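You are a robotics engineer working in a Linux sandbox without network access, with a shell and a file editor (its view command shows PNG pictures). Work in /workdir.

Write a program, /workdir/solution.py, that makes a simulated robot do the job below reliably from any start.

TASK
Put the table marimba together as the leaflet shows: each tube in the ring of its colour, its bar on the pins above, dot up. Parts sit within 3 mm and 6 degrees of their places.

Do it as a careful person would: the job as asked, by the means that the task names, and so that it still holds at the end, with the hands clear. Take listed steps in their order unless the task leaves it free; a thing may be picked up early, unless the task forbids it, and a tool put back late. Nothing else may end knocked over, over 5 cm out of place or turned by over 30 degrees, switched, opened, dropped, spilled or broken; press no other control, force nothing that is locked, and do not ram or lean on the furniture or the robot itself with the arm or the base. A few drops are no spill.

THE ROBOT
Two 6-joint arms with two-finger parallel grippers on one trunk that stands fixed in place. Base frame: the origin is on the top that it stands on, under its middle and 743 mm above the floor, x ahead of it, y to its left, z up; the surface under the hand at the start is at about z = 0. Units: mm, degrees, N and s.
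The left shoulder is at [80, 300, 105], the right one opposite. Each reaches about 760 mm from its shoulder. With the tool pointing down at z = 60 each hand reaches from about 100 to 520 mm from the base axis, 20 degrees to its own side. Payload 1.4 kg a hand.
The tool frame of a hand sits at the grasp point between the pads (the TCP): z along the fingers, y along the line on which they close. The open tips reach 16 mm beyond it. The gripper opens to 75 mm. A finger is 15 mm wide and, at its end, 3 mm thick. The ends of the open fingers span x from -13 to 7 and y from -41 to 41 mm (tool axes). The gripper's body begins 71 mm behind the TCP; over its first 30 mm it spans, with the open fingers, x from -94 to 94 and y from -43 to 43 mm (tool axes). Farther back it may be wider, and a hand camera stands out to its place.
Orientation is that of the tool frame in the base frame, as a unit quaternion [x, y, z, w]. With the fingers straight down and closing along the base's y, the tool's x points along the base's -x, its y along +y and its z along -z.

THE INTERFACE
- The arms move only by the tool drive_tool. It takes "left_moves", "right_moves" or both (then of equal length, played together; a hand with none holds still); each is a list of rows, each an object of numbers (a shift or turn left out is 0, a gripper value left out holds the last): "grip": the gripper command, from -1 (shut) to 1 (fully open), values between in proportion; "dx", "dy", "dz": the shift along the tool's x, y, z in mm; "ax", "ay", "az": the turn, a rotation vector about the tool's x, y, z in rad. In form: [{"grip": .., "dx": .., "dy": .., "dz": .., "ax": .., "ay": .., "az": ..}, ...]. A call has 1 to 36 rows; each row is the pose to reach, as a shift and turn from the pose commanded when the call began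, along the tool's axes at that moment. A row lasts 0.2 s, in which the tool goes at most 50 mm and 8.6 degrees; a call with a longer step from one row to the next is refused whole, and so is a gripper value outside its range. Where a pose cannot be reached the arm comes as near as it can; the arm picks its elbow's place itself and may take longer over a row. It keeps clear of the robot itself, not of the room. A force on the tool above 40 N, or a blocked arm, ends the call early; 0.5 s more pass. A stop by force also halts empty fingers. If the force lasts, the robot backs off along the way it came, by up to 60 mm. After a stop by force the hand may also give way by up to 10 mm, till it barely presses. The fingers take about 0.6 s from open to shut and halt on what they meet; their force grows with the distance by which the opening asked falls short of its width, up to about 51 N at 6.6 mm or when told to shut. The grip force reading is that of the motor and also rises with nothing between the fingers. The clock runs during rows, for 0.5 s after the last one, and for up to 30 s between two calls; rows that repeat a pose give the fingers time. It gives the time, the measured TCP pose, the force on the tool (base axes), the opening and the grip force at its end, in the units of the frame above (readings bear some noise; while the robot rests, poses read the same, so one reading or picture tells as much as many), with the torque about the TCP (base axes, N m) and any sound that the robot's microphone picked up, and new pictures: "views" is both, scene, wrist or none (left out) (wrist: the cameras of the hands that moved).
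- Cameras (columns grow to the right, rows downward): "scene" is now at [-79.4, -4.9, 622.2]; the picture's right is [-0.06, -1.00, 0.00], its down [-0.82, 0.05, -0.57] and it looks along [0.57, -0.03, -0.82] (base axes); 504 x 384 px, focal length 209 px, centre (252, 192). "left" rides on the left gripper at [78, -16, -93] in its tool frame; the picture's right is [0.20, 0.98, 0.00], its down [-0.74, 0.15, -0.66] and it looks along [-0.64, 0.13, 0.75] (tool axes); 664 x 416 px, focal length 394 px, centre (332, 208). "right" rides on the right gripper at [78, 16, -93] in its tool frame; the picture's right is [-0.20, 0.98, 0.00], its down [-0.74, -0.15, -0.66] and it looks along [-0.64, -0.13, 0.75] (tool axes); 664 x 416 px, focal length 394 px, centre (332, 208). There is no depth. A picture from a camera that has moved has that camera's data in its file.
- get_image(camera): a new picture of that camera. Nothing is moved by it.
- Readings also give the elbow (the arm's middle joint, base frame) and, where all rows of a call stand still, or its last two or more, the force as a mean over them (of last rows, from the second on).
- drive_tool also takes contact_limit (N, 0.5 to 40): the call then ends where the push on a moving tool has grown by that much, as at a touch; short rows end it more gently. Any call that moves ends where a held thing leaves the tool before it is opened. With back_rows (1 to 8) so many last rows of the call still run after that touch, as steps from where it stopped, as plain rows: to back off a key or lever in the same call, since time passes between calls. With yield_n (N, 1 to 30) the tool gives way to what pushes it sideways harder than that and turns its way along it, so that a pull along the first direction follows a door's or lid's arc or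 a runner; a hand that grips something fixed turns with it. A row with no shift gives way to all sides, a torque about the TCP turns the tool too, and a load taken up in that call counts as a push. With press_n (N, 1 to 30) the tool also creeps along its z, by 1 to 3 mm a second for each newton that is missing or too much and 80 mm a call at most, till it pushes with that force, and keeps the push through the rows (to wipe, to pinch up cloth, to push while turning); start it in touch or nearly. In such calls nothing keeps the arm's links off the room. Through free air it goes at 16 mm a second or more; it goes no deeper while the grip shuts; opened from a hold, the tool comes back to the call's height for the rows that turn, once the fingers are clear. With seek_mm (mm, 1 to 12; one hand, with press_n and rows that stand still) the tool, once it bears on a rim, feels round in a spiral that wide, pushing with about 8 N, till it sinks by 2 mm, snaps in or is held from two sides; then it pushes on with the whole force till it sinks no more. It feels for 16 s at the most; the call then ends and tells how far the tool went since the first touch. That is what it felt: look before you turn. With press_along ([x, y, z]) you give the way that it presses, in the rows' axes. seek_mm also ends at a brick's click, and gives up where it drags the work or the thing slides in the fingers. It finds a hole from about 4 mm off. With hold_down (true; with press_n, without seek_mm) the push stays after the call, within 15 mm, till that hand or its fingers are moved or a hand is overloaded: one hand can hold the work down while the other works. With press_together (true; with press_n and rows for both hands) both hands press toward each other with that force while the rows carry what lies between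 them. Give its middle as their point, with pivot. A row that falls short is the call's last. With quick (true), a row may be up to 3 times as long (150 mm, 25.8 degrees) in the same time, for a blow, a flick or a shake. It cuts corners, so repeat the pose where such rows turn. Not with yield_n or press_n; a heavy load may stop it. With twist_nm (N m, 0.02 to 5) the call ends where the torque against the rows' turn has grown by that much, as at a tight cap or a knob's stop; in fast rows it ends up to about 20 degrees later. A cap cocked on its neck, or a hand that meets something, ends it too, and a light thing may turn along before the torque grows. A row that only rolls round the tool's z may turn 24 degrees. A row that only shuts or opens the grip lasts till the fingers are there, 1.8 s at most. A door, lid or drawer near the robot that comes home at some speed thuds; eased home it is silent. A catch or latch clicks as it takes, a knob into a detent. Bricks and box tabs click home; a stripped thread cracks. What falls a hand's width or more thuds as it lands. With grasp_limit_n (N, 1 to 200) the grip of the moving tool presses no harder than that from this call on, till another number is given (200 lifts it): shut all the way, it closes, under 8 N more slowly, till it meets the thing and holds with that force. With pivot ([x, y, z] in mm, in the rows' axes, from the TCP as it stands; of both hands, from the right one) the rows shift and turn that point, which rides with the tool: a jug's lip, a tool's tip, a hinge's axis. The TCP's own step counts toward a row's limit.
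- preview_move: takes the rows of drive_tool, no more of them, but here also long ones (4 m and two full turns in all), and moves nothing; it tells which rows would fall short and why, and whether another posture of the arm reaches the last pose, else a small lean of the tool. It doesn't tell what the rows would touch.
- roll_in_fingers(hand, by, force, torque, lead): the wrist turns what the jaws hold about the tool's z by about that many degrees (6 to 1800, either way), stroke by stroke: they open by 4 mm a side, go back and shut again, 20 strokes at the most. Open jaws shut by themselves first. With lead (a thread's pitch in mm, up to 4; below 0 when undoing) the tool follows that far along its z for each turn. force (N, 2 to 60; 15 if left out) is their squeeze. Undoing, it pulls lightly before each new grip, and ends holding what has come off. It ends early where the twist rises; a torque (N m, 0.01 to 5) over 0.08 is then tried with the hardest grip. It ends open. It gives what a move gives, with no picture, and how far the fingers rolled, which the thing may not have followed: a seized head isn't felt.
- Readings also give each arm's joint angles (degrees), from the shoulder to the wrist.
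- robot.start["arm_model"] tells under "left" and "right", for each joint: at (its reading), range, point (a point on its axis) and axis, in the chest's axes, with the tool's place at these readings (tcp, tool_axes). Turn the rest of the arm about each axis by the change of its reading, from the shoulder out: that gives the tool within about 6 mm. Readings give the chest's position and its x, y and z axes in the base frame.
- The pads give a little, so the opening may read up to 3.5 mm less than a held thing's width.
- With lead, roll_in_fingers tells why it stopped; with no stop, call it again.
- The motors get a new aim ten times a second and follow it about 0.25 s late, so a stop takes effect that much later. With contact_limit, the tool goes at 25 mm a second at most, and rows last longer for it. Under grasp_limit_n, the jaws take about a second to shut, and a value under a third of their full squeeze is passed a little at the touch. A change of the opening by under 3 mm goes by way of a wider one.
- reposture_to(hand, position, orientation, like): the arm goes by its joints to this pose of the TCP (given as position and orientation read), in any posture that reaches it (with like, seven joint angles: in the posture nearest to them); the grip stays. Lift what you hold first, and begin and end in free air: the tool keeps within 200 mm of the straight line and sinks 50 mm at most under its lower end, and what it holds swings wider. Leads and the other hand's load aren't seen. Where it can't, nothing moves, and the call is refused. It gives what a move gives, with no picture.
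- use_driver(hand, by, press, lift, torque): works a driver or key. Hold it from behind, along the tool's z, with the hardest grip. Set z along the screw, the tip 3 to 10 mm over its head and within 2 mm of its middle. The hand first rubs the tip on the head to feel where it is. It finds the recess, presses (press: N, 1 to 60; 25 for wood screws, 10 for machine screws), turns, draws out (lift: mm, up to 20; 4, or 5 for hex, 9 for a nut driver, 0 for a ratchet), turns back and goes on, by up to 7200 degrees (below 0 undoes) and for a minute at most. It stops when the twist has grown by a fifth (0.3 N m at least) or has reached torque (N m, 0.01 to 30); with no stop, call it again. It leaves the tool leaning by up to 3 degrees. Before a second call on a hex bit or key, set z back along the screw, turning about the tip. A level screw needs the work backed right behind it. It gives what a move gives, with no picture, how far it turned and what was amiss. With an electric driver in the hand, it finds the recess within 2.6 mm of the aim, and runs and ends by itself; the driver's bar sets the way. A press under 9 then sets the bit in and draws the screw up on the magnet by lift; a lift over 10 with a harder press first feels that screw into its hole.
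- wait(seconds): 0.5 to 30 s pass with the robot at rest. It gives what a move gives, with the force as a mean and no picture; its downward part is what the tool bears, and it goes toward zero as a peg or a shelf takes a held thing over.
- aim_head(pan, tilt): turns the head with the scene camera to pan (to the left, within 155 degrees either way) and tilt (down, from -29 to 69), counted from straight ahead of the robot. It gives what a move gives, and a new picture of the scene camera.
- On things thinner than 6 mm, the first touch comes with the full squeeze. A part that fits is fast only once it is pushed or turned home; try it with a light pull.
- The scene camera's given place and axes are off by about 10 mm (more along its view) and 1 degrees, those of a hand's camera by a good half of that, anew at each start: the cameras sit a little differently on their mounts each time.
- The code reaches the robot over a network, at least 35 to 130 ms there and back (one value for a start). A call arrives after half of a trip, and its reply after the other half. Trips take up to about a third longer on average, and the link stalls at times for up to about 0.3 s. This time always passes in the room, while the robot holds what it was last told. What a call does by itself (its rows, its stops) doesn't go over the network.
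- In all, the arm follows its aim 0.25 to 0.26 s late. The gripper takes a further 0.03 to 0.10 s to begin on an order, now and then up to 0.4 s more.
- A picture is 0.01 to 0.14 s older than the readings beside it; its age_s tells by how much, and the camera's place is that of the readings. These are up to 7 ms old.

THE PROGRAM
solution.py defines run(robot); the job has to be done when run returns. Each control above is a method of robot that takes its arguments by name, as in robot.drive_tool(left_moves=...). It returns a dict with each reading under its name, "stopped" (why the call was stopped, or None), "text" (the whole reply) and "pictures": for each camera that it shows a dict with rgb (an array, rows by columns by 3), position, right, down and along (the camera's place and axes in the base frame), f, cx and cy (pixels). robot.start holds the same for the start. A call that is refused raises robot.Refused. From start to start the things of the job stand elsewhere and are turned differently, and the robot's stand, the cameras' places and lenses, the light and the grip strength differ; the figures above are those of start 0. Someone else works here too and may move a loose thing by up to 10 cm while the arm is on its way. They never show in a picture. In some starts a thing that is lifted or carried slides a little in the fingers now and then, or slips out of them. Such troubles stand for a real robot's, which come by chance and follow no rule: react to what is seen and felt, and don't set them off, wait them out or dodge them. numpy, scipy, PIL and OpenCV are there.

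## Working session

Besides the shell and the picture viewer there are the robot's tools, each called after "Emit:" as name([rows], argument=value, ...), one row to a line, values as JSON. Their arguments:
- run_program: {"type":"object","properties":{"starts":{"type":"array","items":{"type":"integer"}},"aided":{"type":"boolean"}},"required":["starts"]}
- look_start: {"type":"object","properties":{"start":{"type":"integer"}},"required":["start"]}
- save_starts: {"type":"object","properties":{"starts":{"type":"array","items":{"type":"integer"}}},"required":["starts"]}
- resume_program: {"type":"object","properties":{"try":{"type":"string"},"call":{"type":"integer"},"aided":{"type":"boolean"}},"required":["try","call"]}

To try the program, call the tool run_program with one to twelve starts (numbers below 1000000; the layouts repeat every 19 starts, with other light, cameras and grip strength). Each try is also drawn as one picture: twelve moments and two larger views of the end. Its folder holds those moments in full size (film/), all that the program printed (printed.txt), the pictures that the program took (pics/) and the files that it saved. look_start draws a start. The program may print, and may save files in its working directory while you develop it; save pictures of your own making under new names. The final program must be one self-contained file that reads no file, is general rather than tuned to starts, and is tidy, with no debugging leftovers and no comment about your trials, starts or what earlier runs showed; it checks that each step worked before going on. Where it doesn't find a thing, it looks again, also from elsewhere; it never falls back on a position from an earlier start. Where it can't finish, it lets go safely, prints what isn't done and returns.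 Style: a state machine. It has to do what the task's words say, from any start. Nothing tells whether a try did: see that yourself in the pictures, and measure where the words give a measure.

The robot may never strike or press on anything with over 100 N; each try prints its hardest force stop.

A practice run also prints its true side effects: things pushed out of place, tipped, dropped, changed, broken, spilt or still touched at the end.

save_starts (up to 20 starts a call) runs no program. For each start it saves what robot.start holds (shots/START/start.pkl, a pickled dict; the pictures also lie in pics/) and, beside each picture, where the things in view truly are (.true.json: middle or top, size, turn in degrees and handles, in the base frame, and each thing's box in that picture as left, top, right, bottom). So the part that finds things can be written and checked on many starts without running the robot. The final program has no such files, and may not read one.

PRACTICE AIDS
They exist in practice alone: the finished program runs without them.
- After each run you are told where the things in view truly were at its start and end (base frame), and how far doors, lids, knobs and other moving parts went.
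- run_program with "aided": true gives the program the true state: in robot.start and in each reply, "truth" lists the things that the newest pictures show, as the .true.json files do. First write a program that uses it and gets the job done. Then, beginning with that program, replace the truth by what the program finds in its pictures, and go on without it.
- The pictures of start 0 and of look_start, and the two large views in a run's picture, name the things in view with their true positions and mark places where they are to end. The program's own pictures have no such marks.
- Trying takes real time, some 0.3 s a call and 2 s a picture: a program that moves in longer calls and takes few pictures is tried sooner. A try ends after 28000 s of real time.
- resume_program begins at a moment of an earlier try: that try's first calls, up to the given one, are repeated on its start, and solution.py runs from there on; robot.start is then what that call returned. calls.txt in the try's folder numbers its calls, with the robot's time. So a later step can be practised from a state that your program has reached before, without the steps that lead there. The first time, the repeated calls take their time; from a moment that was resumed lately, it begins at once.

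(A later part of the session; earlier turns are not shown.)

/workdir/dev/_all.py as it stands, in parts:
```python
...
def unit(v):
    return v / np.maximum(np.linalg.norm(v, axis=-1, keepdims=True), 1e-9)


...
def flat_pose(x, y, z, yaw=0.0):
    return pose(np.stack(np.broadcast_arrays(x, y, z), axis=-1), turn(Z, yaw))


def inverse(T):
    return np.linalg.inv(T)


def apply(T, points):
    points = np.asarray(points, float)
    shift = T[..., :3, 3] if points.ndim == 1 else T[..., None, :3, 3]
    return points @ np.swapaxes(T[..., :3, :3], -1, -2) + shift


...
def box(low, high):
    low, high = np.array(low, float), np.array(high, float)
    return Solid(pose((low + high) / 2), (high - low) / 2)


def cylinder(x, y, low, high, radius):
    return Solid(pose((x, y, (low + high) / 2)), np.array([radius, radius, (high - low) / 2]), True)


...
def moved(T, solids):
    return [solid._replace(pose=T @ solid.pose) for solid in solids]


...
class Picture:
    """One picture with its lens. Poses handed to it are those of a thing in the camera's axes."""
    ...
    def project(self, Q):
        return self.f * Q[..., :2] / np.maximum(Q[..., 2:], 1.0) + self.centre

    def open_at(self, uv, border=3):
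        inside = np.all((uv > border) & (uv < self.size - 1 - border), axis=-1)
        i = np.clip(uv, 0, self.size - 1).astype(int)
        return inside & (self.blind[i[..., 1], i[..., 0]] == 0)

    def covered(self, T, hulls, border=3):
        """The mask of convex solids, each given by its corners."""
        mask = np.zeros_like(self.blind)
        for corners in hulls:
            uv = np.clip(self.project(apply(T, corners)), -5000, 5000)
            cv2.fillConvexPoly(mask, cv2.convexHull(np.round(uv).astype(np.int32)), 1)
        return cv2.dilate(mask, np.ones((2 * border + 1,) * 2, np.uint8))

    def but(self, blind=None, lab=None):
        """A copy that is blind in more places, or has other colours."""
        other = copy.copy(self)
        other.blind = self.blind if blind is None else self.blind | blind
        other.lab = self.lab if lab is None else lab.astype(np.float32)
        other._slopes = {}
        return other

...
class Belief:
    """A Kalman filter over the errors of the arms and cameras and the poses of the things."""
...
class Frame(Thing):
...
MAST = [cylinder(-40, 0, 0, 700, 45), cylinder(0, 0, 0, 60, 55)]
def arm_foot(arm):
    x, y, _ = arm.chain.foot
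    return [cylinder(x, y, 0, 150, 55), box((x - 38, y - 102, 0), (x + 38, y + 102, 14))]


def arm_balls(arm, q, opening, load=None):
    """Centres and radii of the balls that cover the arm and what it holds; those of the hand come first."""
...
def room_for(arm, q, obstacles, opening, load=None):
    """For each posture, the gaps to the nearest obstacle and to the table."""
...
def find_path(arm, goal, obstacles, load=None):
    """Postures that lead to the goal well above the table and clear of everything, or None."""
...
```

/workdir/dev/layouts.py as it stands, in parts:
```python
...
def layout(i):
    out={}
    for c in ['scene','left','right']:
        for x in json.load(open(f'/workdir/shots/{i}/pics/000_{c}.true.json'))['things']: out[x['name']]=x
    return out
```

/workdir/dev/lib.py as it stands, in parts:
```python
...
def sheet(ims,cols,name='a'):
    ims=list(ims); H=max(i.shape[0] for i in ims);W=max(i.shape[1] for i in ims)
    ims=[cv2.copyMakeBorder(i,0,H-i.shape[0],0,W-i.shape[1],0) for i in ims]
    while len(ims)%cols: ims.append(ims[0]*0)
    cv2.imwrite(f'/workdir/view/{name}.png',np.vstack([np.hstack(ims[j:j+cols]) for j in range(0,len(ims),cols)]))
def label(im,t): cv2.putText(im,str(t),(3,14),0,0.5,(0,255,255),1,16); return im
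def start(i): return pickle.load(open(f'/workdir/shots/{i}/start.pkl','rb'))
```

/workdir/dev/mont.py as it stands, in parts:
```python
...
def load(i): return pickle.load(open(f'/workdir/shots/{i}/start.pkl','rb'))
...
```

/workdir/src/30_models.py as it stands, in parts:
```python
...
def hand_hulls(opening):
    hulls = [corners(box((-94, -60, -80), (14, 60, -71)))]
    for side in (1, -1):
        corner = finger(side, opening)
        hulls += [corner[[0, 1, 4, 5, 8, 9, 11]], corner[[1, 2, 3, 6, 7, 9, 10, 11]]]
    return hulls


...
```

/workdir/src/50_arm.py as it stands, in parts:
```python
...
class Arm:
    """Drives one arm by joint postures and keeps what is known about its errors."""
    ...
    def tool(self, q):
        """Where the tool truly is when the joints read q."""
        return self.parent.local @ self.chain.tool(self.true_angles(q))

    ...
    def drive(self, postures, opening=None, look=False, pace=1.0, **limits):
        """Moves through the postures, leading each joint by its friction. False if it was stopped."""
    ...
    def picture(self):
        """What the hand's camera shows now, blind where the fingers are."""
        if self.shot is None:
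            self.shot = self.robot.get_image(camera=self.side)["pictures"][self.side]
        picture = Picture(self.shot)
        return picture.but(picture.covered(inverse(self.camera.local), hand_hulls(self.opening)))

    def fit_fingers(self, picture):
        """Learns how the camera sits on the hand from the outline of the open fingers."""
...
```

```bash
cd /workdir; cat src/40_chain.py src/45_belief.py src/47_things.py
```

```text
# ---------------------------------------------------------------- the arms

JOINTS = [0, 1, 3, 4, 5, 6]


class Chain:
    """An arm's kinematics. A posture is six joint angles; the methods take one or many."""

    def __init__(self, start, side):
        model = start["arm_model"][side]
        chest = np.array(start["chest position"])
        at, points = np.array(model["at"])[JOINTS], np.array(model["point"])[JOINTS] + chest
        tool = pose(model["tcp"] + chest, np.array(model["tool_axes"]).T)
        wrist = points[5] + tool[:3, 2] * ((points[4] - points[5]) @ tool[:3, 2])
        forearm = points[3] - points[2]
        self.sign = 1 if side == "left" else -1
        self.low, self.high = np.array(model["range"])[JOINTS].T
        self.foot = np.array([points[0, 0], points[0, 1], points[1, 2]])
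        self.shoulder = np.linalg.norm((points[1] - points[0])[:2])
        self.lengths = np.linalg.norm([points[2] - points[1], forearm, wrist - points[3]], axis=1)
        self.bend = at[1] + at[2] - angle_between(forearm, Z)
        self.tip = -apply(inverse(tool), wrist)
        self.axes = np.array([-self.sign * Z, Y, Y, Y, -self.sign * X, -self.sign * Z])

    def links(self, q):
        """The poses of the six links, each with its origin on its joint, and of the tool."""
        angles = np.asarray(q, float) + [0, 0, -self.bend, self.bend, -90, 0]
        shifts = [self.foot, self.shoulder * X, *(length * Z for length in self.lengths), 0 * Z]
        T, result = np.eye(4), []
        for j in range(6):
            T = T @ pose(shifts[j], turn(self.axes[j], angles[..., j]))
            result.append(T)
        return result + [T @ pose(self.tip)]

    def tool(self, q):
        return self.links(q)[6]

    def jacobian(self, q):
        """The tool's twist in base axes for a degree of each joint."""
        columns = [adjoint(T)[:, 3:] @ axis for T, axis in zip(self.links(q), self.axes)]
        return np.radians(np.array(columns).T)

    def solve(self, T):
        """The posture for a tool pose, elbow up; not a number where the arm is too short."""
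        upper, fore, short = self.lengths
        wrist = apply(T, -self.tip) - self.foot
        heading = np.arctan2(wrist[..., 1], wrist[..., 0])
        R = turn(Z, -np.degrees(heading)) @ T[..., :3, :3]
        pitch = np.arctan2(R[..., 0, 2], R[..., 2, 2]) % (2 * np.pi)
        lean = np.degrees(np.arcsin(np.clip(R[..., 1, 2], -1, 1)))
        R = turn(X, lean) @ turn(Y, -np.degrees(pitch)) @ R
        out = np.hypot(wrist[..., 0], wrist[..., 1]) - self.shoulder - short * np.sin(pitch)
        up = wrist[..., 2] - short * np.cos(pitch)
        cosine = (out ** 2 + up ** 2 - upper ** 2 - fore ** 2) / (2 * upper * fore)
        fold = np.arccos(np.where(np.abs(cosine) <= 1, cosine, np.nan))
        lift = np.degrees(np.arctan2(out, up) - np.arctan2(fore * np.sin(fold), upper + fore * np.cos(fold)))
        elbow = np.degrees(fold) + self.bend
        return np.stack([-self.sign * np.degrees(heading), lift, elbow, np.degrees(pitch) - lift - elbow,
                         90 + self.sign * lean, -self.sign * yaw_of(R)], axis=-1)

    def margin(self, q):
        """Degrees to the nearest joint limit, the stretched elbow counted as one."""
        room = np.minimum(q - self.low, self.high - q).min(axis=-1)
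        return np.nan_to_num(np.minimum(room, (q[..., 2] - self.bend - 8) / 2), nan=-90.0)

    def posture(self, reply, side):
        """The joint readings, made finer with the tool's position, which has more digits."""
        q = np.array(reply[side + "_joint angles"], float)[JOINTS]
        place = self.tool(q)[:3, 3]
        J = self.jacobian(q)
        J = J[:3] - skew(place) @ J[3:]
        return q + J.T @ np.linalg.solve(J @ J.T + 25 * np.eye(3), reply[side + "_position"] - place)


class Belief:
    """A Kalman filter over the errors of the arms and cameras and the poses of the things."""

    def __init__(self):
        self.members, self.covariance = [], np.zeros((0, 0))

    def enrol(self, member, covariance):
        member.slot = slice(len(self.covariance), len(self.covariance) + len(covariance))
        self.members.append(member)
        self.covariance = block_diag(self.covariance, covariance)

    def fade(self, slot, keep, added):
        self.covariance[slot] *= keep
        self.covariance[:, slot] *= keep
        self.covariance[slot, slot] += added

    def derivative(self, body):
        """How the body's pose, as a twist in base axes, depends on the unknowns."""
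        H = np.zeros((6, len(self.covariance)))
        while body is not None:
            H[:, body.slot] = body.sensitivity()
            body = body.parent
        return H

    def expect(self, camera, thing):
        """The thing's pose in the camera, its derivative and its covariance."""
        to_camera = inverse(camera.place())
        T = to_camera @ thing.place()
        H = adjoint(to_camera) @ (self.derivative(thing) - self.derivative(camera))
        return T, H, H @ self.covariance @ H.T + carried(T, spread(0.2, 0.08))

    def learn(self, camera, thing, fit):
        """Takes in a fit that was made with the expected pose and covariance as its prior."""
        T, H, S = self.expect(camera, thing)
        gain = self.covariance @ H.T @ np.linalg.inv(S)
        change = gain @ to_twist(fit.pose @ inverse(T))
        self.covariance -= gain @ (S - np.linalg.inv(np.linalg.inv(S) + fit.information)) @ gain.T
        self.covariance = (self.covariance + self.covariance.T) / 2
        for member in self.members:
            member.correct(change[member.slot])


class Body:
    """Something with an uncertain pose on its parent: an arm, another body or, for None, the table."""

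    def __init__(self, belief, parent=None, local=np.eye(4), covariance=np.zeros((6, 6))):
        self.belief, self.parent, self.local = belief, parent, local
        belief.enrol(self, covariance)

    def place(self):
        return self.local if self.parent is None else self.parent.place() @ self.local

    def sensitivity(self):
        return adjoint(self.place())

    def correct(self, change):
        self.local = self.local @ from_twist(change)

    def put(self, parent, local, covariance):
        self.parent, self.local = parent, local
        self.belief.fade(self.slot, 0.0, covariance)

    def doubt(self, covariance):
        self.belief.fade(self.slot, 1.0, covariance)


# ---------------------------------------------------------------- the things of the job

def standing(shift, degrees):
    """The covariance of a thing that rests on the table."""
    return spread((shift, shift, 0.3), (0.05, 0.05, degrees))


def pinch(point, pitch, spot):
    """The tool, tipped about its closing line, with the spot between its pads at the point."""
    return pose(point) @ turned(Y, 180 - pitch) @ pose(-np.array(spot))


def tip_drop(pitch):
    """How far the fingertips reach below the TCP."""
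    return apply(turned(Y, pitch), [(7, 0, 16), (-5, 0, 16)])[:, 2].max()


class Thing(Body):
    """A rigid thing with its solids and its edges. found tells whether its pose is known."""

    found = False

    def obstacles(self):
        return moved(self.place(), self.solids) if self.found else []


class Frame(Thing):
    name, width = "frame", END_OUT - END_IN
    solids = FRAME_SOLIDS + PINS

    def edges(self, eye):
        return frame_edges(eye)


class Part(Thing):
    """A tube or a bar. grasps are tool poses in its axes; spins are the turns that leave it as it is."""

    def __init__(self, belief, index):
        super().__init__(belief)
        self.index, self.name = index, f"{COLOURS[index]} {type(self).__name__.lower()}"

    def on_table(self, x, y, yaw=0.0):
        return flat_pose(x, y, self.height, yaw)


class Tube(Part):
    width, spins = 2 * COLLAR_RADIUS, turned(Z, np.arange(0, 360, 10.0))

    def __init__(self, belief, index):
        super().__init__(belief, index)
        self.height = TUBE_LENGTHS[index]
        self.seat = pose((seat_x(index), 0, SHELF_Z + COLLAR_HEIGHT))
        self.entry = self.height - COLLAR_HEIGHT
        self.solids = [cylinder(0, 0, -COLLAR_HEIGHT, 0, COLLAR_RADIUS), cylinder(0, 0, -self.height, 0, TUBE_RADIUS)]
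        self.balls = np.array([[0, 0, -z, TUBE_RADIUS] for z in np.linspace(8, self.height - TUBE_RADIUS, 5)])
        pitches = np.arange(-20, 46, 5.0)
        self.grasps = np.array([pinch(-COLLAR_HEIGHT / 2 * Z, p, (-3, 0, 3)) for p in pitches])
        self.grasp_costs = (pitches / 25) ** 2

    def edges(self, eye):
        return tube_edges(eye, self.index)


class Bar(Part):
    width, spins = 2 * BAR_HALF, turned(Z, np.array([0.0, 180.0]))

    def __init__(self, belief, index):
        super().__init__(belief, index)
        self.height, half = BAR_THICK, BAR_LENGTHS[index] / 2
        self.seat = flat_pose(seat_x(index), 0, RAIL_Z + BAR_THICK, 90)
        self.entry = PIN_Z - RAIL_Z
        self.solids = [box((-half, -BAR_HALF, -BAR_THICK), (half, BAR_HALF, 0))]
        self.balls = np.array([[x, y, -7.5, 7.5] for x in np.linspace(7 - half, half - 7, 7) for y in (-11, 11)])
        ways = np.array(list(itertools.product(np.arange(-24, 37, 4.0), np.arange(-36, 25, 12.0))))
        self.grasps = np.array([pinch((along, 0, tip_drop(p) + 2 - BAR_THICK), p, (0, 0, 0)) for p, along in ways])
        self.grasp_costs = (ways[:, 0] / 22) ** 2 + ((ways[:, 1] + 6) / 24) ** 2

    def edges(self, eye):
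        return bar_edges(eye, self.index)
```

```bash
cd /workdir; cat src/50_arm.py src/55_plan.py; cat dev/e5.py; cat dev/lib.py dev/mk.sh
```

```text
class Trouble(Exception):
    """A step that did not work out."""


def miss(T, goal, points):
    return np.linalg.norm((apply(T, points) - apply(goal, points)) * (1, 1, 0.5), axis=-1).max()


class Arm:
    """Drives one arm by joint postures and keeps what is known about its errors."""

    MOUNT_AXES = np.array([[0.2026, -0.7384, -0.6432], [0.9792, 0.1529, 0.1329], [0.0, -0.6568, 0.7540]])
    MOUNT_SPREAD = spread((3.6, 3.6, 6.3), 0.3)
    OFFSETS, SAG, PLAY = np.array([1.0, 1.0, 1.0, 2.5, 2.5, 3.5]), np.array([0, 0.4, 0.5, 0.5, 0.3, 0]), 0.13

    def __init__(self, robot, side, belief):
        self.robot, self.side, self.belief = robot, side, belief
        self.chain = Chain(robot.start, side)
        self.parent = Body(belief, covariance=carried(pose(self.chain.foot), spread((7, 7, 2), (0.5, 0.5, 0.01))))
        self.errors = np.zeros((3, 6))
        belief.enrol(self, np.diag(np.r_[self.OFFSETS, self.SAG, np.full(6, self.PLAY)] ** 2))
        s = self.chain.sign
        axes = Rotation.from_matrix(self.MOUNT_AXES * np.outer((1, s, 1), (s, 1, 1))).as_matrix()
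        self.camera = Body(belief, self, pose((77.5, -16 * s, -93), axes), self.MOUNT_SPREAD)
        self.q = self.chain.posture(robot.start, side)
        self.aim = self.q.copy()
        self.read(robot.start)

    def levers(self, q):
        """The arm of the hand's weight about each joint, in units of 400 mm."""
        links = self.chain.links(q)
        centre = apply(links[6], (-20, 0, -100))
        return np.stack([(np.cross(Z, centre - T[..., :3, 3]) * (T[..., :3, :3] @ axis)).sum(axis=-1) / 400
                         for T, axis in zip(links, self.chain.axes)], axis=-1)

    def true_angles(self, q):
        return q + self.errors[0] + self.errors[1] * self.levers(q) + self.errors[2]

    def tool(self, q):
        """Where the tool truly is when the joints read q."""
        return self.parent.local @ self.chain.tool(self.true_angles(q))

    def solve(self, T):
        """The joint readings at which the tool truly is at T."""
        angles = self.chain.solve(inverse(self.parent.local) @ T)
        return 2 * angles - self.true_angles(angles - self.errors[0]) - self.errors[0]

    def place(self):
        return self.tool(self.q)

    def sensitivity(self):
        J = adjoint(self.parent.local) @ self.chain.jacobian(self.true_angles(self.q))
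        return np.hstack([J, J * self.levers(self.q), J])

    def correct(self, change):
        self.errors += change.reshape(3, 6)

    def travel_to(self, q):
        """The gears' play is forgotten as the joints move on."""
        keep = np.exp(-np.linalg.norm(q - self.q) / 30 - 0.02)
        self.errors[2] *= keep
        self.belief.fade(slice(self.slot.stop - 6, self.slot.stop), keep, (1 - keep ** 2) * self.PLAY ** 2 * np.eye(6))
        self.q = q

    def read(self, reply):
        self.travel_to(self.chain.posture(reply, self.side))
        self.opening = reply[self.side + "_gripper_width"]
        self.force = np.array(reply[self.side + "_contact_force"])
        self.shot = reply["pictures"].get(self.side)

    def friction(self, q):
        """Degrees by which each joint stops short of its aim."""
        return np.array([0.23, 0.1, 0.25, 0.35, 0.33, 0.38]) + np.abs(self.levers(q)) * [0, 0.5, 0.25, 0.3, 0, 0]

    def paced(self, postures, pace):
        """Rows' postures along a path, easing in and out."""
        path = densified([self.q, *postures], 2.0)
        tools = self.chain.tool(path)
        steps = inverse(tools[:-1]) @ tools[1:]
        effort = np.max([np.linalg.norm(steps[:, :3, 3], axis=1) / 33,
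                         np.degrees(Rotation.from_matrix(steps[:, :3, :3]).magnitude()) / 5.6,
                         np.abs(np.diff(path, axis=0)).max(axis=1) / 6], axis=0) / pace
        done = np.r_[0, np.cumsum(effort + 1e-9)]
        n = int(np.ceil(done[-1])) + 2
        speeds = np.minimum(np.minimum(np.arange(1, n + 1), np.arange(n, 0, -1)) / 2.5, 1)
        speeds = np.r_[speeds[:n // 2], np.ones(int(np.ceil(max(done[-1] - speeds.sum(), 0)))), speeds[n // 2:]]
        marks = np.cumsum(speeds) / speeds.sum() * done[-1]
        return np.stack([np.interp(marks, done, path[:, j]) for j in range(6)], axis=1)

    def drive(self, postures, opening=None, look=False, pace=1.0, **limits):
        """Moves through the postures, leading each joint by its friction. False if it was stopped."""
        goals = self.paced(postures, pace)
        steps = np.diff(np.vstack([self.q, goals]), axis=0)
        lead, aims = self.aim - self.q, []
        for goal, step, friction in zip(goals, steps, self.friction(goals)):
            lead = np.clip(lead + step * friction / 0.12, -friction, friction)
            aims.append(goal + lead)
        aims.append(aims[-1])
        start = self.q
        for k in range(0, len(aims), 36):
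            last = k + 36 >= len(aims)
            if self.send(aims[k:k + 36], opening, look and last, **limits):
                self.aim = self.q.copy()
                return False
        trust = 0.9 if np.abs(self.q - start).max() > 8 else 0.6
        self.aim = self.aim + trust * (self.q - goals[-1])
        return True

    def send(self, aims, opening=None, look=False, **limits):
        """One call of the robot; returns why it was stopped, if it was."""
        rows = []
        for step in inverse(self.chain.tool(self.aim)) @ self.chain.tool(np.array(aims)):
            values = np.r_[step[:3, 3], Rotation.from_matrix(step[:3, :3]).as_rotvec()]
            rows.append(dict(zip(("dx", "dy", "dz", "ax", "ay", "az"), values.tolist())))
            if opening is not None:
                rows[-1]["grip"] = float(np.clip(opening / 37.5 - 1, -1, 1))
        reply = self.robot.drive_tool(**{self.side + "_moves": rows}, views="wrist" if look else "none", **limits)
        self.aim = np.array(aims[-1])
        self.read(reply)
        return reply["stopped"]

    def line_to(self, T, **options):
        """Moves the tool straight to a pose."""
        start = self.place()
        twist = to_twist(inverse(start) @ T)
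        postures = self.solve(np.array([start @ from_twist(twist * t) for t in (0.25, 0.5, 0.75, 1.0)]))
        if self.chain.margin(postures[-1]) < -1.5 or np.isnan(postures).any():
            raise Trouble("a pose is out of reach")
        return self.drive(np.clip(postures, self.chain.low + 0.5, self.chain.high - 0.5), **options)

    def settle(self, T, points, tolerance, tries=4):
        """Moves to a pose, and again until the points (tool axes) are there; heights count half."""
        for _ in range(tries):
            self.line_to(T)
            if miss(self.place(), T, points) < tolerance:
                break

    def set_opening(self, opening, look=False):
        self.send([self.aim] * 5, opening, look)

    def picture(self):
        """What the hand's camera shows now, blind where the fingers are."""
        if self.shot is None:
            self.shot = self.robot.get_image(camera=self.side)["pictures"][self.side]
        picture = Picture(self.shot)
        return picture.but(picture.covered(inverse(self.camera.local), hand_hulls(self.opening)))

    def fit_fingers(self, picture):
        """Learns how the camera sits on the hand from the outline of the open fingers."""
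        T, _, covariance = self.belief.expect(self.camera, self)
        model = finger_edges(self.opening)
        picture.blind[:] = 0
        brightness = np.linalg.norm(picture.lab - FINGER_GREY * LAB_WEIGHTS, axis=2)
        first = picture.but(lab=2 * np.clip(brightness, 6, 18)[..., None] * X).search(model, T, 2 * covariance, 300)
        fit = picture.refine(lambda eye: model._replace(step=0 * model.step), first, T, covariance)
        if fit.quality > 0.8:
            self.belief.learn(self.camera, self, fit)
        return fit.quality > 0.8


# ---------------------------------------------------------------- planning

MAST = [cylinder(-40, 0, 0, 700, 45), cylinder(0, 0, 0, 60, 55)]


def arm_foot(arm):
    x, y, _ = arm.chain.foot
    return [cylinder(x, y, 0, 150, 55), box((x - 38, y - 102, 0), (x + 38, y + 102, 14))]


def arm_balls(arm, q, opening, load=None):
    """Centres and radii of the balls that cover the arm and what it holds; those of the hand come first."""
    links = [arm.parent.local @ T for T in arm.chain.links(arm.true_angles(q))]
    finger = FINGER_BALLS + [0, opening / 2, 0, 0]
    hand = [finger, finger * [1, -1, 1, 1], HAND_BALLS * [1, arm.chain.sign, 1, 1]]
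    if load is not None:
        hand.append(np.c_[apply(load.local, load.balls[:, :3]), load.balls[:, 3]])
    groups = [(links[6], np.vstack(hand))] + [(links[j], LINK_BALLS[j]) for j in (3, 2, 1)]
    return (np.concatenate([apply(T, balls[:, :3]) for T, balls in groups], axis=-2),
            np.concatenate([balls[:, 3] for _, balls in groups]))


def room_for(arm, q, obstacles, opening, load=None):
    """For each posture, the gaps to the nearest obstacle and to the table."""
    centres, radii = arm_balls(arm, q, opening, load)
    gaps = (clearance(centres, obstacles, 90.0) - radii).min(axis=-1)
    hand, sizes = centres[..., :-6, :], radii[:-6]
    own = clearance(hand, arm_foot(arm), 90.0) - sizes
    upper_arm = np.linalg.norm(hand[..., None, :] - centres[..., None, -3:-1, :], axis=-1) - sizes[:, None] - 45
    gaps = np.minimum(gaps, np.minimum(own.min(axis=-1), upper_arm.min(axis=(-1, -2))))
    return gaps, (hand[..., 2] - sizes).min(axis=-1)


def stretch_costs(arm, tools, obstacles, opening, least_gap=2.0):
    """How awkward each sequence of tool poses (along the first axis) is; infinite where it can't be done."""
    q = arm.solve(tools)
    margin = arm.chain.margin(q).min(axis=0)
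    costs = np.where(margin > 2.5, 3 * np.clip(1 - margin / 14, 0, 1) ** 2, np.inf)
    possible = np.isfinite(costs)
    if obstacles is not None and possible.any():
        gap, height = (v.min(axis=0) for v in room_for(arm, q[:, possible], obstacles, opening))
        crowding = 4 * np.clip(1 - gap / 25, 0, 1) ** 2 + ((q[0, possible, 4] - 90) / 50) ** 2
        costs[possible] += np.where((gap > least_gap) & (height > 0), crowding, np.inf)
    return costs


def find_path(arm, goal, obstacles, load=None):
    """Postures that lead to the goal well above the table and clear of everything, or None."""
    rng = np.random.default_rng(0)
    ends = np.array([arm.q, goal])
    end_gaps, end_heights = room_for(arm, ends, obstacles, arm.opening, load)
    paths = [ends]
    for _ in range(250):
        size = rng.uniform(0.1, 1)
        rise = size * rng.uniform((0, -40, -30, -20, 0, 0), (0, 0, 20, 10, 0, 0), (2, 6))
        detour = rng.normal(0, 1, 6) * (10, 15, 15, 15, 20, 20) * size * (rng.random() < 0.5)
        via = np.clip(ends + rise, arm.chain.low + 3, arm.chain.high - 3)
        middle = np.clip(via.mean(axis=0) + detour, arm.chain.low + 3, arm.chain.high - 3)
        paths.append(np.array([ends[0], via[0], middle, via[1], ends[1]]))
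    paths.sort(key=lambda path: np.linalg.norm(np.diff(path, axis=0) * (1, 1, 1, 0.6, 0.4, 0.3), axis=1).sum())
    for wanted, slope, floor in ((30, 0.2, 125), (15, 0.05, 40)):
        for path in paths:
            q = densified(path, 2.5)
            if arm.chain.margin(q).min() < min(2.0, arm.chain.margin(ends).min()) - 0.1:
                continue
            tips = arm.tool(q)[:, :3, 3]
            away = np.linalg.norm(tips[:, None] - tips[[0, -1]], axis=2)
            gaps, heights = room_for(arm, q, obstacles, arm.opening, load)
            if (np.all(gaps > np.minimum(wanted, (end_gaps - 3 + slope * away).min(axis=1)))
                    and np.all(heights > np.minimum(floor, (end_heights - 3 + 2 * slope * away).min(axis=1)))):
                return path[1:]
    return None

import pickle,time
LOG=[]
def run(robot):
    B=Belief(); arms=[Arm(robot,s,B) for s in('left','right')]; rng=np.random.default_rng(0)
    F=Frame(B); parts=[Tube(B,k) for k in range(5)]+[Bar(B,k) for k in range(5)]; things=[F]+parts
    def truth(th,r):
        name='marimba frame' if th is F else COLOURS[th.index]+('-collared tube' if isinstance(th,Tube) else '-dotted bar')
        return next((t for t in r['truth'] if t['name']==name),None)
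    for a in arms: a.fit_fingers(a.picture()); a.drive([a.q-[0,35,0,0,0,0]])
    r=robot.get_image(camera='scene')
    for th in things:
        t=truth(th,r) or truth(th,robot.start)
        if t: th.put(None,flat_pose(*t['centre'][:2],0,t['yaw']) if th is F else th.on_table(*t['centre'][:2],t['yaw']+90),standing(3,1)); th.found=True
    def obstacles(a,*but): return MAST+arm_foot(arms[a is arms[0]])+[s for th in things if th not in but for s in th.obstacles()]
    def observe(a,th,tag=''):
        pic=a.picture(); T,_,S=B.expect(a.camera,th)
        others=moved(inverse(th.place()),[s for o in things if o is not th for s in o.obstacles()])
        def shape(eye):
            m=th.edges(eye); return chosen(m,~hidden(eye,m.points,others,1.0))
        f=pic.find(shape,T,S); x=to_twist(f.pose@inverse(T)); d=inverse(T)@f.pose
        print(' ',tag,th.name,'q',round(f.quality,2),round(f.support),'chi',round(x@np.linalg.solve(S,x),1),(to_twist(d)*[1,1,1,57,57,57]).round(1))
        LOG.append(dict(tag=tag,name=th.name,shot=a.shot,blind=pic.blind,T=T,S=S,fit=tuple(f),others=[tuple(o) for o in others],side=a.side))
        if f.quality>.45: B.learn(a.camera,th,f)
    def travel(a,q,load=None,**kw):
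        p=find_path(a,q,obstacles(a,load),load); a.drive(p,**kw)
    for a in arms:
        Q=rng.uniform([-20,-30,25,30,40,-100],[80,60,130,80,140,100],(20000,6)); T=a.tool(Q); v=apply(inverse(T@a.camera.local),F.local[:3,3]+[0,0,126])
        Q=Q[(np.abs(v[:,0])<60)&(np.abs(v[:,1]+50)<40)&(v[:,2]<330)&(v[:,2]>150)]; g,h=room_for(a,Q,obstacles(a),75); Q=Q[(g>40)&(h>130)]
        for q in Q[:4]: travel(a,q,look=True); observe(a,F,'cal')
        travel(a,np.array([-20,-20,80,60,90,0.]))
    for p in [parts[k] for k in(0,1,4,5,6)]:
        best=None
        for a in arms:
            T=(F.place()@p.seat@p.spins)[None]@p.grasps[:,None]
            pl=stretch_costs(a,np.array([pose((0,0,p.entry+6))@T,pose((0,0,13*isinstance(p,Tube)))@T]),obstacles(a,p),50,-3)
            T=(p.local@p.spins)[None]@p.grasps[:,None]
            pk=stretch_costs(a,np.array([T,T@pose((0,0,-70)),pose((0,0,30))@T]),obstacles(a,p),65)
            c=pl.min(1)+pk.min(1)+p.grasp_costs; g=c.argmin()
            if best is None or c[g]<best[0]: best=(c[g],a,p.grasps[g],p.spins[pk[g].argmin()],p.spins[pl[g].argmin()])
        c,a,G,s1,s2=best; print(p.name,a.side,round(c,1),G[:3,3].round(0),round(angle_between(G[:3,2],-Z)))
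        tips=np.array([[0,30,15],[0,-30,15.]])
        goal=lambda back:p.place()@s1@G@pose((0,0,-back))
        travel(a,a.solve(goal(70)),opening=65,look=True); observe(a,p,'look')
        a.settle(goal(30),tips,1.5); observe(a,p,'near')
        a.settle(goal(0),tips,1.2); observe(a,p,'at'); print('  miss',miss(a.place(),goal(0),tips))
        a.set_opening(0); print('  width',a.opening); L=inverse(a.place())@p.place()@s1; print('  local-G',(to_twist(G@L)*[1,1,1,57,57,57]).round(1))
        p.put(a,inverse(G),spread((2,1,2),(1,1.5,1)))
        a.line_to(pose((0,0,30))@a.place(),look=True); observe(a,p,'held')
        goal=lambda up:pose((0,0,up))@F.place()@p.seat@s2@inverse(p.local)
        key=apply(p.local,[[0,0,-p.height]] if isinstance(p,Tube) else [[50,0,-15],[-50,0,-15]])
        travel(a,a.solve(goal(p.entry+20)@pose((0,0,-50))),p,look=True); p.doubt(spread(.5,.3)); observe(a,p,'held'); observe(a,F,'over')
        for k in range(3):
            a.settle(goal(p.entry+5),key,.7); observe(a,p,'held'); observe(a,F,'hover'); m=miss(a.place(),goal(p.entry+5),key); print('  miss',round(m,2))
            if m<.9: break
        a.line_to(goal(p.entry-8),look=True,pace=.3); observe(a,p,'held'); observe(a,F,'engage'); print('  off',(apply(a.place(),key)-apply(goal(p.entry-8),key)).round(1).tolist(),a.force)
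        end=13*isinstance(p,Tube); a.line_to(goal(end),look=True,pace=.5); observe(a,p,'held'); observe(a,F,'down'); print('  off',(apply(a.place(),key)-apply(goal(end),key)).round(1).tolist(),a.force)
        a.set_opening(50); p.put(F,p.seat@s2,spread(1,1)); a.line_to(a.place()@pose((0,0,-60)),look=True); observe(a,F,'after'); observe(a,p,'seated')
        travel(a,np.array([-20,-20,80,60,90,0.]))
        pickle.dump(LOG,open('log.pkl','wb'))
import glob,pickle,json,sys,time,os
_src=''.join(open(f).read() for f in sorted(glob.glob('/workdir/src/*.py')))
exec(compile(_src,'/workdir/dev/_all.py','exec'),globals()); open('/workdir/dev/_all.py','w').write(_src)
np.set_printoptions(linewidth=200,suppress=True,precision=2)
def draw(pic,model,T,im=None,s=2,col=(255,255,255)):
    if im is None: im=cv2.resize(pic.rgb[:,:,::-1],None,fx=s,fy=s,interpolation=cv2.INTER_CUBIC)
    Q=apply(T,model.points); uv=pic.project(Q)
    for u in uv[pic.open_at(uv)&(Q[:,2]>20)]: cv2.circle(im,tuple((((u+.5)*s-.5)*16).astype(int).tolist()),12,col,-1,16,4)
    return im
def sheet(ims,cols,name='a'):
    ims=list(ims); H=max(i.shape[0] for i in ims);W=max(i.shape[1] for i in ims)
    ims=[cv2.copyMakeBorder(i,0,H-i.shape[0],0,W-i.shape[1],0) for i in ims]
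    while len(ims)%cols: ims.append(ims[0]*0)
    cv2.imwrite(f'/workdir/view/{name}.png',np.vstack([np.hstack(ims[j:j+cols]) for j in range(0,len(ims),cols)]))
def label(im,t): cv2.putText(im,str(t),(3,14),0,0.5,(0,255,255),1,16); return im
def start(i): return pickle.load(open(f'/workdir/shots/{i}/start.pkl','rb'))
#!/bin/bash
# usage: mk.sh extra.py ...
cd /workdir; cat src/*.py "$@" > solution.py; python -m py_compile solution.py && wc -l solution.py
```

View /workdir/start0/pics/000_scene.png

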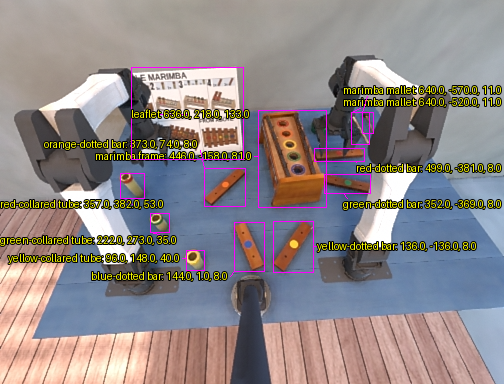

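```bash
cd /workdir; ls shots/0 shots/0/pics; python -c "
import json
print(json.dumps(json.load(open('shots/0/pics/000_scene.true.json')))[:3500])"; cat dev/feas2.py; cat dev/layouts.py | head -40
```

```text
shots/0:
pics
start.pkl

shots/0/pics:
000_left.json
000_left.png
000_left.true.json
000_right.json
000_right.png
000_right.true.json
000_scene.json
000_scene.png
000_scene.true.json
{"time_s": 0.0, "things": [{"name": "marimba frame", "centre": [446.0, -158.0, 81.0], "size": [328.0, 170.0, 162.0], "yaw": -176.0, "tilt": 0, "foot_top_z": [0.0, 162.0], "box": [258, 110, 326, 207]}, {"name": "red-collared tube", "centre": [357.0, 382.0, 53.0], "size": [36.0, 36.0, 106.0], "yaw": 31.0, "tilt": 0, "foot_top_z": [0.0, 106.0], "box": [120, 173, 144, 198]}, {"name": "red-dotted bar", "centre": [499.0, -381.0, 8.0], "size": [36.0, 190.0, 15.0], "yaw": -178.0, "tilt": 0, "foot_top_z": [0.0, 15.0], "box": [314, 148, 364, 161]}, {"name": "orange-dotted bar", "centre": [373.0, 74.0, 8.0], "size": [36.0, 179.0, 15.0], "yaw": 47.0, "tilt": 0, "foot_top_z": [0.0, 15.0], "box": [204, 168, 245, 206]}, {"name": "yellow-collared tube", "centre": [96.0, 148.0, 40.0], "size": [36.0, 36.0, 79.0], "yaw": 60.0, "tilt": 0, "foot_top_z": [0.0, 79.0], "box": [186, 250, 204, 270]}, {"name": "yellow-dotted bar", "centre": [136.0, -136.0, 8.0], "size": [36.0, 168.0, 15.0], "yaw": 49.0, "tilt": 0, "foot_top_z": [0.0, 15.0], "box": [273, 221, 313, 272]}, {"name": "green-collared tube", "centre": [222.0, 273.0, 35.0], "size": [36.0, 36.0, 70.0], "yaw": -114.0, "tilt": 0, "foot_top_z": [0.0, 70.0], "box": [150, 213, 169, 232]}, {"name": "green-dotted bar", "centre": [352.0, -369.0, 8.0], "size": [36.0, 157.0, 15.0], "yaw": 160.0, "tilt": 0, "foot_top_z": [0.0, 15.0], "box": [324, 174, 370, 193]},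 {"name": "blue-dotted bar", "centre": [144.0, 1.0, 8.0], "size": [36.0, 146.0, 15.0], "yaw": -70.0, "tilt": 0, "foot_top_z": [0.0, 15.0], "box": [234, 222, 264, 271]}, {"name": "leaflet", "centre": [636.0, 218.0, 133.0], "size": [420.0, 193.0, 265.0], "yaw": -88.0, "tilt": 0, "foot_top_z": [0.0, 265.0], "box": [131, 67, 243, 159]}, {"name": "beeswax tin lid", "centre": [660.0, -340.0, 27.0], "size": [81.0, 81.0, 10.0], "yaw": -90.0, "tilt": 0, "foot_top_z": [22.0, 32.0]}, {"name": "beeswax tin", "centre": [660.0, -340.0, 15.0], "size": [72.0, 72.0, 30.0], "yaw": -90.0, "tilt": 0, "foot_top_z": [0.0, 30.0]}, {"name": "marimba mallet", "centre": [640.0, -520.0, 11.0], "size": [26.0, 221.0, 22.0], "yaw": -86.0, "tilt": 0, "foot_top_z": [0.0, 22.0], "box": [351, 112, 369, 144]}, {"name": "marimba mallet", "centre": [640.0, -570.0, 11.0], "size": [26.0, 221.0, 22.0], "yaw": -95.0, "tilt": 0, "foot_top_z": [0.0, 22.0], "box": [362, 112, 373, 133]}]}
from lib import *
from layouts import *
def truth_world(i):
    class R: start=start(i)
    B=Belief(); arms=[Arm(R,s,B) for s in('left','right')]; L=layout(i)
    F=Frame(B); fr=L['marimba frame']; F.local=flat_pose(*fr['centre'][:2],0,fr['yaw']); F.found=True
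    parts=[Tube(B,k) for k in range(5)]+[Bar(B,k) for k in range(5)]
    for p in parts:
        t=L.get(COL[p.index]+('-collared tube' if isinstance(p,Tube) else '-dotted bar'))
        if t: p.local=p.on_table(*t['centre'][:2],t['yaw']+90); p.found=True
    return arms,F,parts
def place_costs(a,p,F,obs):
    T=(F@p.seat@p.spins)[None]@p.grasps[:,None]
    return stretch_costs(a,np.array([pose((0,0,p.entry+6))@T,pose((0,0,12 if isinstance(p,Tube) else 0))@T]),obs,50,-3).min(1)+p.grasp_costs
def pick_costs(a,p,obs):
    T=(p.local@p.spins)[None]@p.grasps[:,None]
    return stretch_costs(a,np.array([T,T@pose((0,0,-70)),pose((0,0,30))@T]),obs,65).min(1)
if __name__=='__main__':
  for i in range(19):
    arms,F,parts=truth_world(i); out=[]; t=time.time()
    for n,p in enumerate(parts):
        obs=MAST+F.obstacles()
        pl=np.array([place_costs(a,p,F.local,obs) for a in arms])
        if not p.found: out.append(f'?{pl.min():4.1f}'); continue
        pk=np.array([pick_costs(a,p,obs+[o for q in parts[n+1:] for o in q.obstacles()]) for a in arms])
        c=(pl+pk).min(1)
        out.append('LR'[c.argmin()]+f'{c.min():4.1f}' if np.isfinite(c.min()) else 'NOPIK' if np.isinf(pk.min()) else f'~{pl.min():4.1f}')
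    print(i,F.local[:2,3],round(yaw_of(F.local)),' '.join(out),round(time.time()-t,1))
import json
COL=['red','orange','yellow','green','blue']
def layout(i):
    out={}
    for c in ['scene','left','right']:
        for x in json.load(open(f'/workdir/shots/{i}/pics/000_{c}.true.json'))['things']: out[x['name']]=x
    return out
```

```bash
cd /workdir/dev; cat > v1.py <<'E'
from lib import *
ims=[label(cv2.resize(start(i)['pictures']['scene']['rgb'][:,:,::-1],None,fx=.8,fy=.8,interpolation=cv2.INTER_AREA),i) for i in (17,12,8,16,2,36,27,44,52,55,5,15)]
sheet(ims,4)
s=start(0); print(s['arm_model']['left']['range'], s.keys())
E
python v1.py
```

```text
[[-148.0, 173.0], [-88.0, 118.0], [0.0, 0.0], [2.0, 175.0], [-88.0, 88.0], [2.0, 178.0], [-118.0, 118.0]] dict_keys(['stopped', 'text', 'time', 'left_position', 'left_orientation', 'left_contact_force', 'left_moment', 'left_gripper_width', 'left_gripper_force', 'left_joint angles', 'left_elbow', 'right_position', 'right_orientation', 'right_contact_force', 'right_moment', 'right_gripper_width', 'right_gripper_force', 'right_joint angles', 'right_elbow', 'chest position', 'chest axes', 'head pan, tilt', 'pictures', 'arm_model'])
```

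View /workdir/view/a.png

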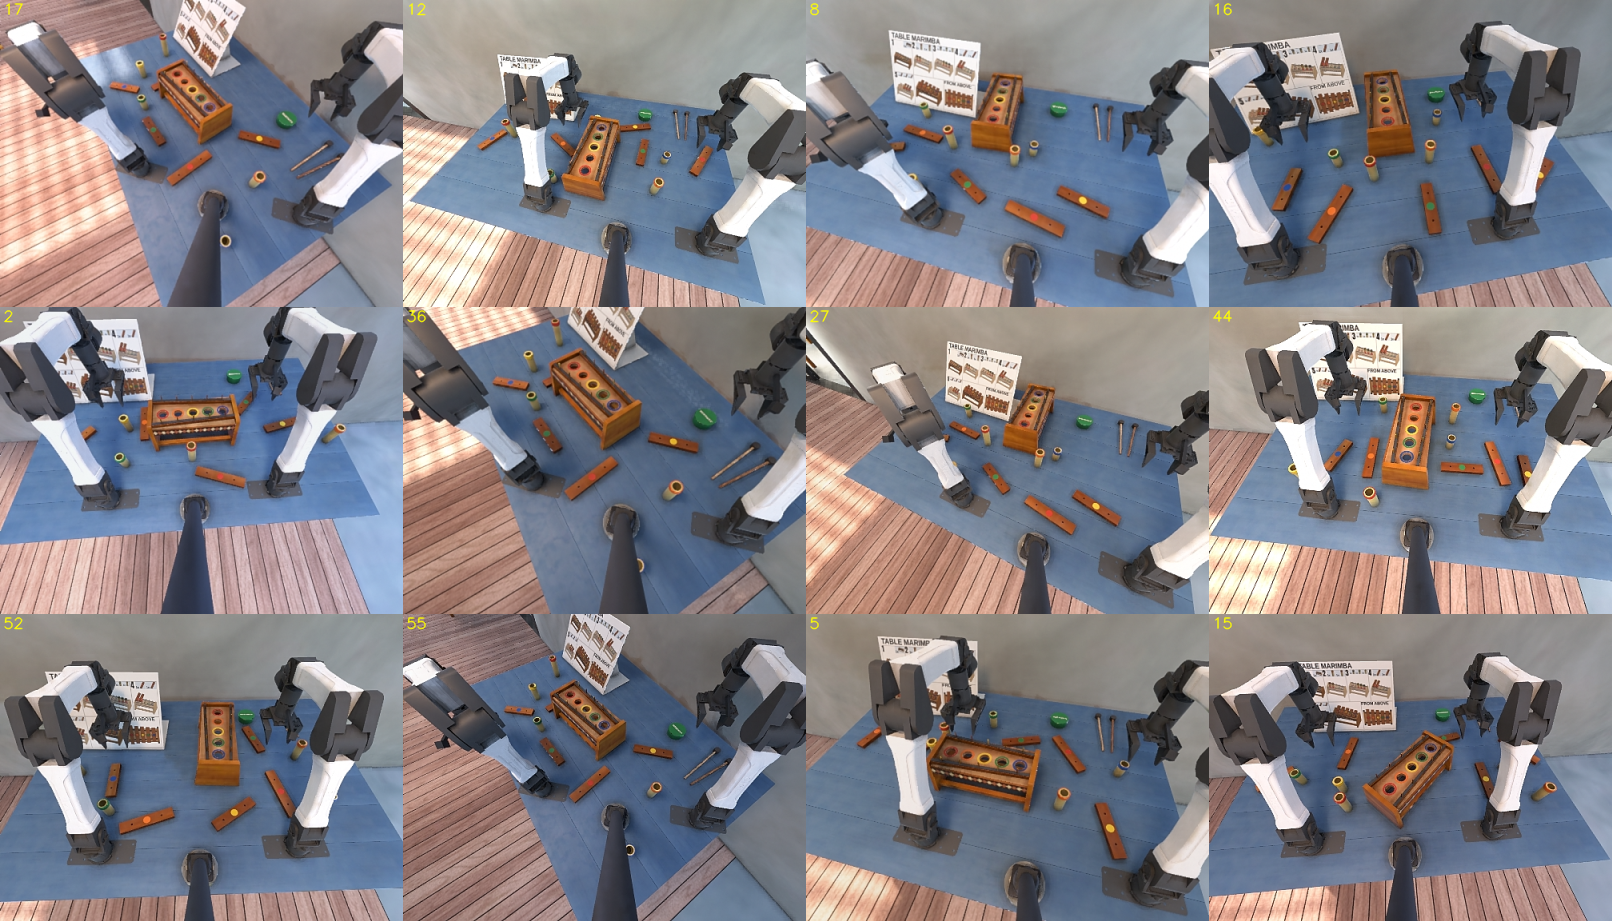

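```bash
cd /workdir; cat > dev/e6.py <<'E'

import pickle
def run(robot):
    B=Belief(); arms=[Arm(robot,s,B) for s in('left','right')]; rng=np.random.default_rng(int(robot.start['pictures']['scene']['f']*1000))
    LOG=[]; TR={t['name']:t for t in robot.start['truth']}
    def note(r):
        TR.update({t['name']:t for t in r['truth']})
    F=Frame(B); F.found=True
    for a in arms: a.fit_fingers(a.picture()); a.drive([a.q-[0,35,0,0,0,0]])
    def scene(pan,tilt):
        r=robot.aim_head(pan=pan,tilt=tilt); note(r); LOG.append(dict(cam='scene',shot=r['pictures']['scene'],q=[a.q for a in arms],truth=dict(TR)))
    PARK=np.array([-20,-35,70,70,90,0.])
    scene(0,55)
    for a in arms: a.drive([PARK])
    for pan in(40,-40): scene(pan,55)
    scene(0,55)
    def obstacles(a):
        t=TR['marimba frame']; F.local=flat_pose(*t['centre'][:2],0,t['yaw']); t=TR['leaflet']; L=flat_pose(*t['centre'][:2],0,t['yaw']+90)
        o=arms[a is arms[0]]; c,r=arm_balls(o,o.q,75)
        return MAST+arm_foot(o)+F.obstacles()+moved(L,[box((-100,-215,0),(100,215,270))])+moved(flat_pose(*t['centre'][:2],0,round((t['yaw']+90)/45)*45),[box((60,-2000,0),(300,2000,900))])+[cylinder(x,y,z-s,z+s,s) for (x,y,z),s in zip(c[-14:],r[-14:])]
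    for a in arms:
        Q=rng.uniform((-60,-45,25,10,45,-110),(110,55,140,84,135,110),(6000,6)); g,h=room_for(a,Q,obstacles(a),75); Q=Q[(g>60)&(h>150)&(h<330)]
        C=a.tool(Q)@a.camera.local; pts=np.array([t['centre'][:2]+[t['foot_top_z'][1]] for n,t in TR.items() if 'tube' in n or 'bar' in n or 'frame' in n]); w=np.ones(len(pts))
        v=apply(inverse(C),pts); pic=Picture(robot.start['pictures'][a.side]); pic=pic.but(pic.covered(inverse(a.camera.local),hand_hulls(75)))
        d=C[:,None,:3,3]-pts; seen=pic.open_at(pic.project(v),25)&(v[...,2]>50)&(np.linalg.norm(d,axis=2)<560)&(unit(d)[...,2]>.55)
        for k in range(5):
            j=((seen@w)-np.abs(Q-a.q).max(axis=1)/150).argmax(); w=w*np.where(seen[j],.3,1)
            p=find_path(a,Q[j],obstacles(a))
            if p is None: seen[j]=False; continue
            a.drive(p); r=robot.get_image(camera=a.side); note(r); a.shot=r['pictures'][a.side]
            LOG.append(dict(cam=a.side,shot=a.shot,q=a.q,opening=a.opening,truth=dict(TR),now=[t['name'] for t in r['truth']]))
        a.drive(find_path(a,PARK,obstacles(a)))
    pickle.dump((robot.start,LOG),open('log.pkl','wb'))
E
dev/mk.sh dev/e6.py; cd dev; python -c "
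from lib import *
class R: start=start(17)
a=Arm(R,'right',Belief())
for q in (a.q,a.q-[0,35,0,0,0,0],[-20,-35,70,70,90,0.],[-20,-20,80,60,90,0.]):
    q=np.array(q);c,r=arm_balls(a,q,75); print(q,a.tool(q)[:3,3],c[-3], (c[:,:2]@[.707,-.707]+r).max())
from layouts import *
print(layout(17)['leaflet'])
"
```

```text
1017 solution.py
[ 0.41 25.39 73.71 81.72 89.6   0.8 ] [ 397.3  -295.83  124.36] [ 135.84 -299.46  222.44] 600.9440520595186
[ 0.41 -9.61 73.71 81.72 89.6   0.8 ] [ 328.83 -296.32  302.81] [  58.4  -300.01  233.18] 514.7739839756305
[-20. -35.  70.  70.  90.   0.] [ 229.89 -361.82  451.7 ] [   8.83 -281.34  211.49] 449.8406704535344
[-20. -20.  80.  60.  90.   0.] [ 340.13 -401.95  369.31] [  37.11 -291.63  227.16] 555.5870858325192Traceback (most recent call last):
  File "<string>", line 8, in <module>
    print(layout(17)['leaflet'])
          ~~~~~~~~~~^^^^^^^^^^^
KeyError: 'leaflet'
```

```bash
cd /workdir; sed -i 's/    scene(0,55)\n    for a/XX/; 0,/    scene(0,55)/s//    scene(0,40)/' dev/e6.py; sed -i 's/PARK=np.array(\[-20,-35,70,70,90,0.\])/PARK=np.array([-25,-30,95,75,90,0.])/' dev/e6.py; dev/mk.sh dev/e6.py; cd dev; python -c "
from lib import *
class R: start=start(17)
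a=Arm(R,'right',Belief())
for q in ([-25,-30,95,75,90,0.],[-25,-40,100,75,90,0.],[-25,-30,85,80,90,0.]):
    q=np.array(q);c,r=arm_balls(a,q,75); print(q,a.tool(q)[:3,3],c[-3], (c[:,:2]@[.707,-.707]+r).max(), room_for(a,q,MAST,75))
"
```

```text
1017 solution.py
[-25. -30.  95.  75.  90.   0.] [ 246.3  -386.85  279.2 ] [  19.32 -280.98  217.58] 503.8077484111254 (np.float64(42.0), np.float64(263.4683715677961))
[-25. -40. 100.  75.  90.   0.] [ 215.33 -372.41  280.68] [   2.49 -273.14  204.59] 463.341367142374 (np.float64(42.0), np.float64(265.4519959269579))
[-25. -30.  85.  80.  90.   0.] [ 235.09 -381.63  322.3 ] [  19.32 -280.98  217.58] 483.82770457161695 (np.float64(42.0), np.float64(307.0679455190906))
```

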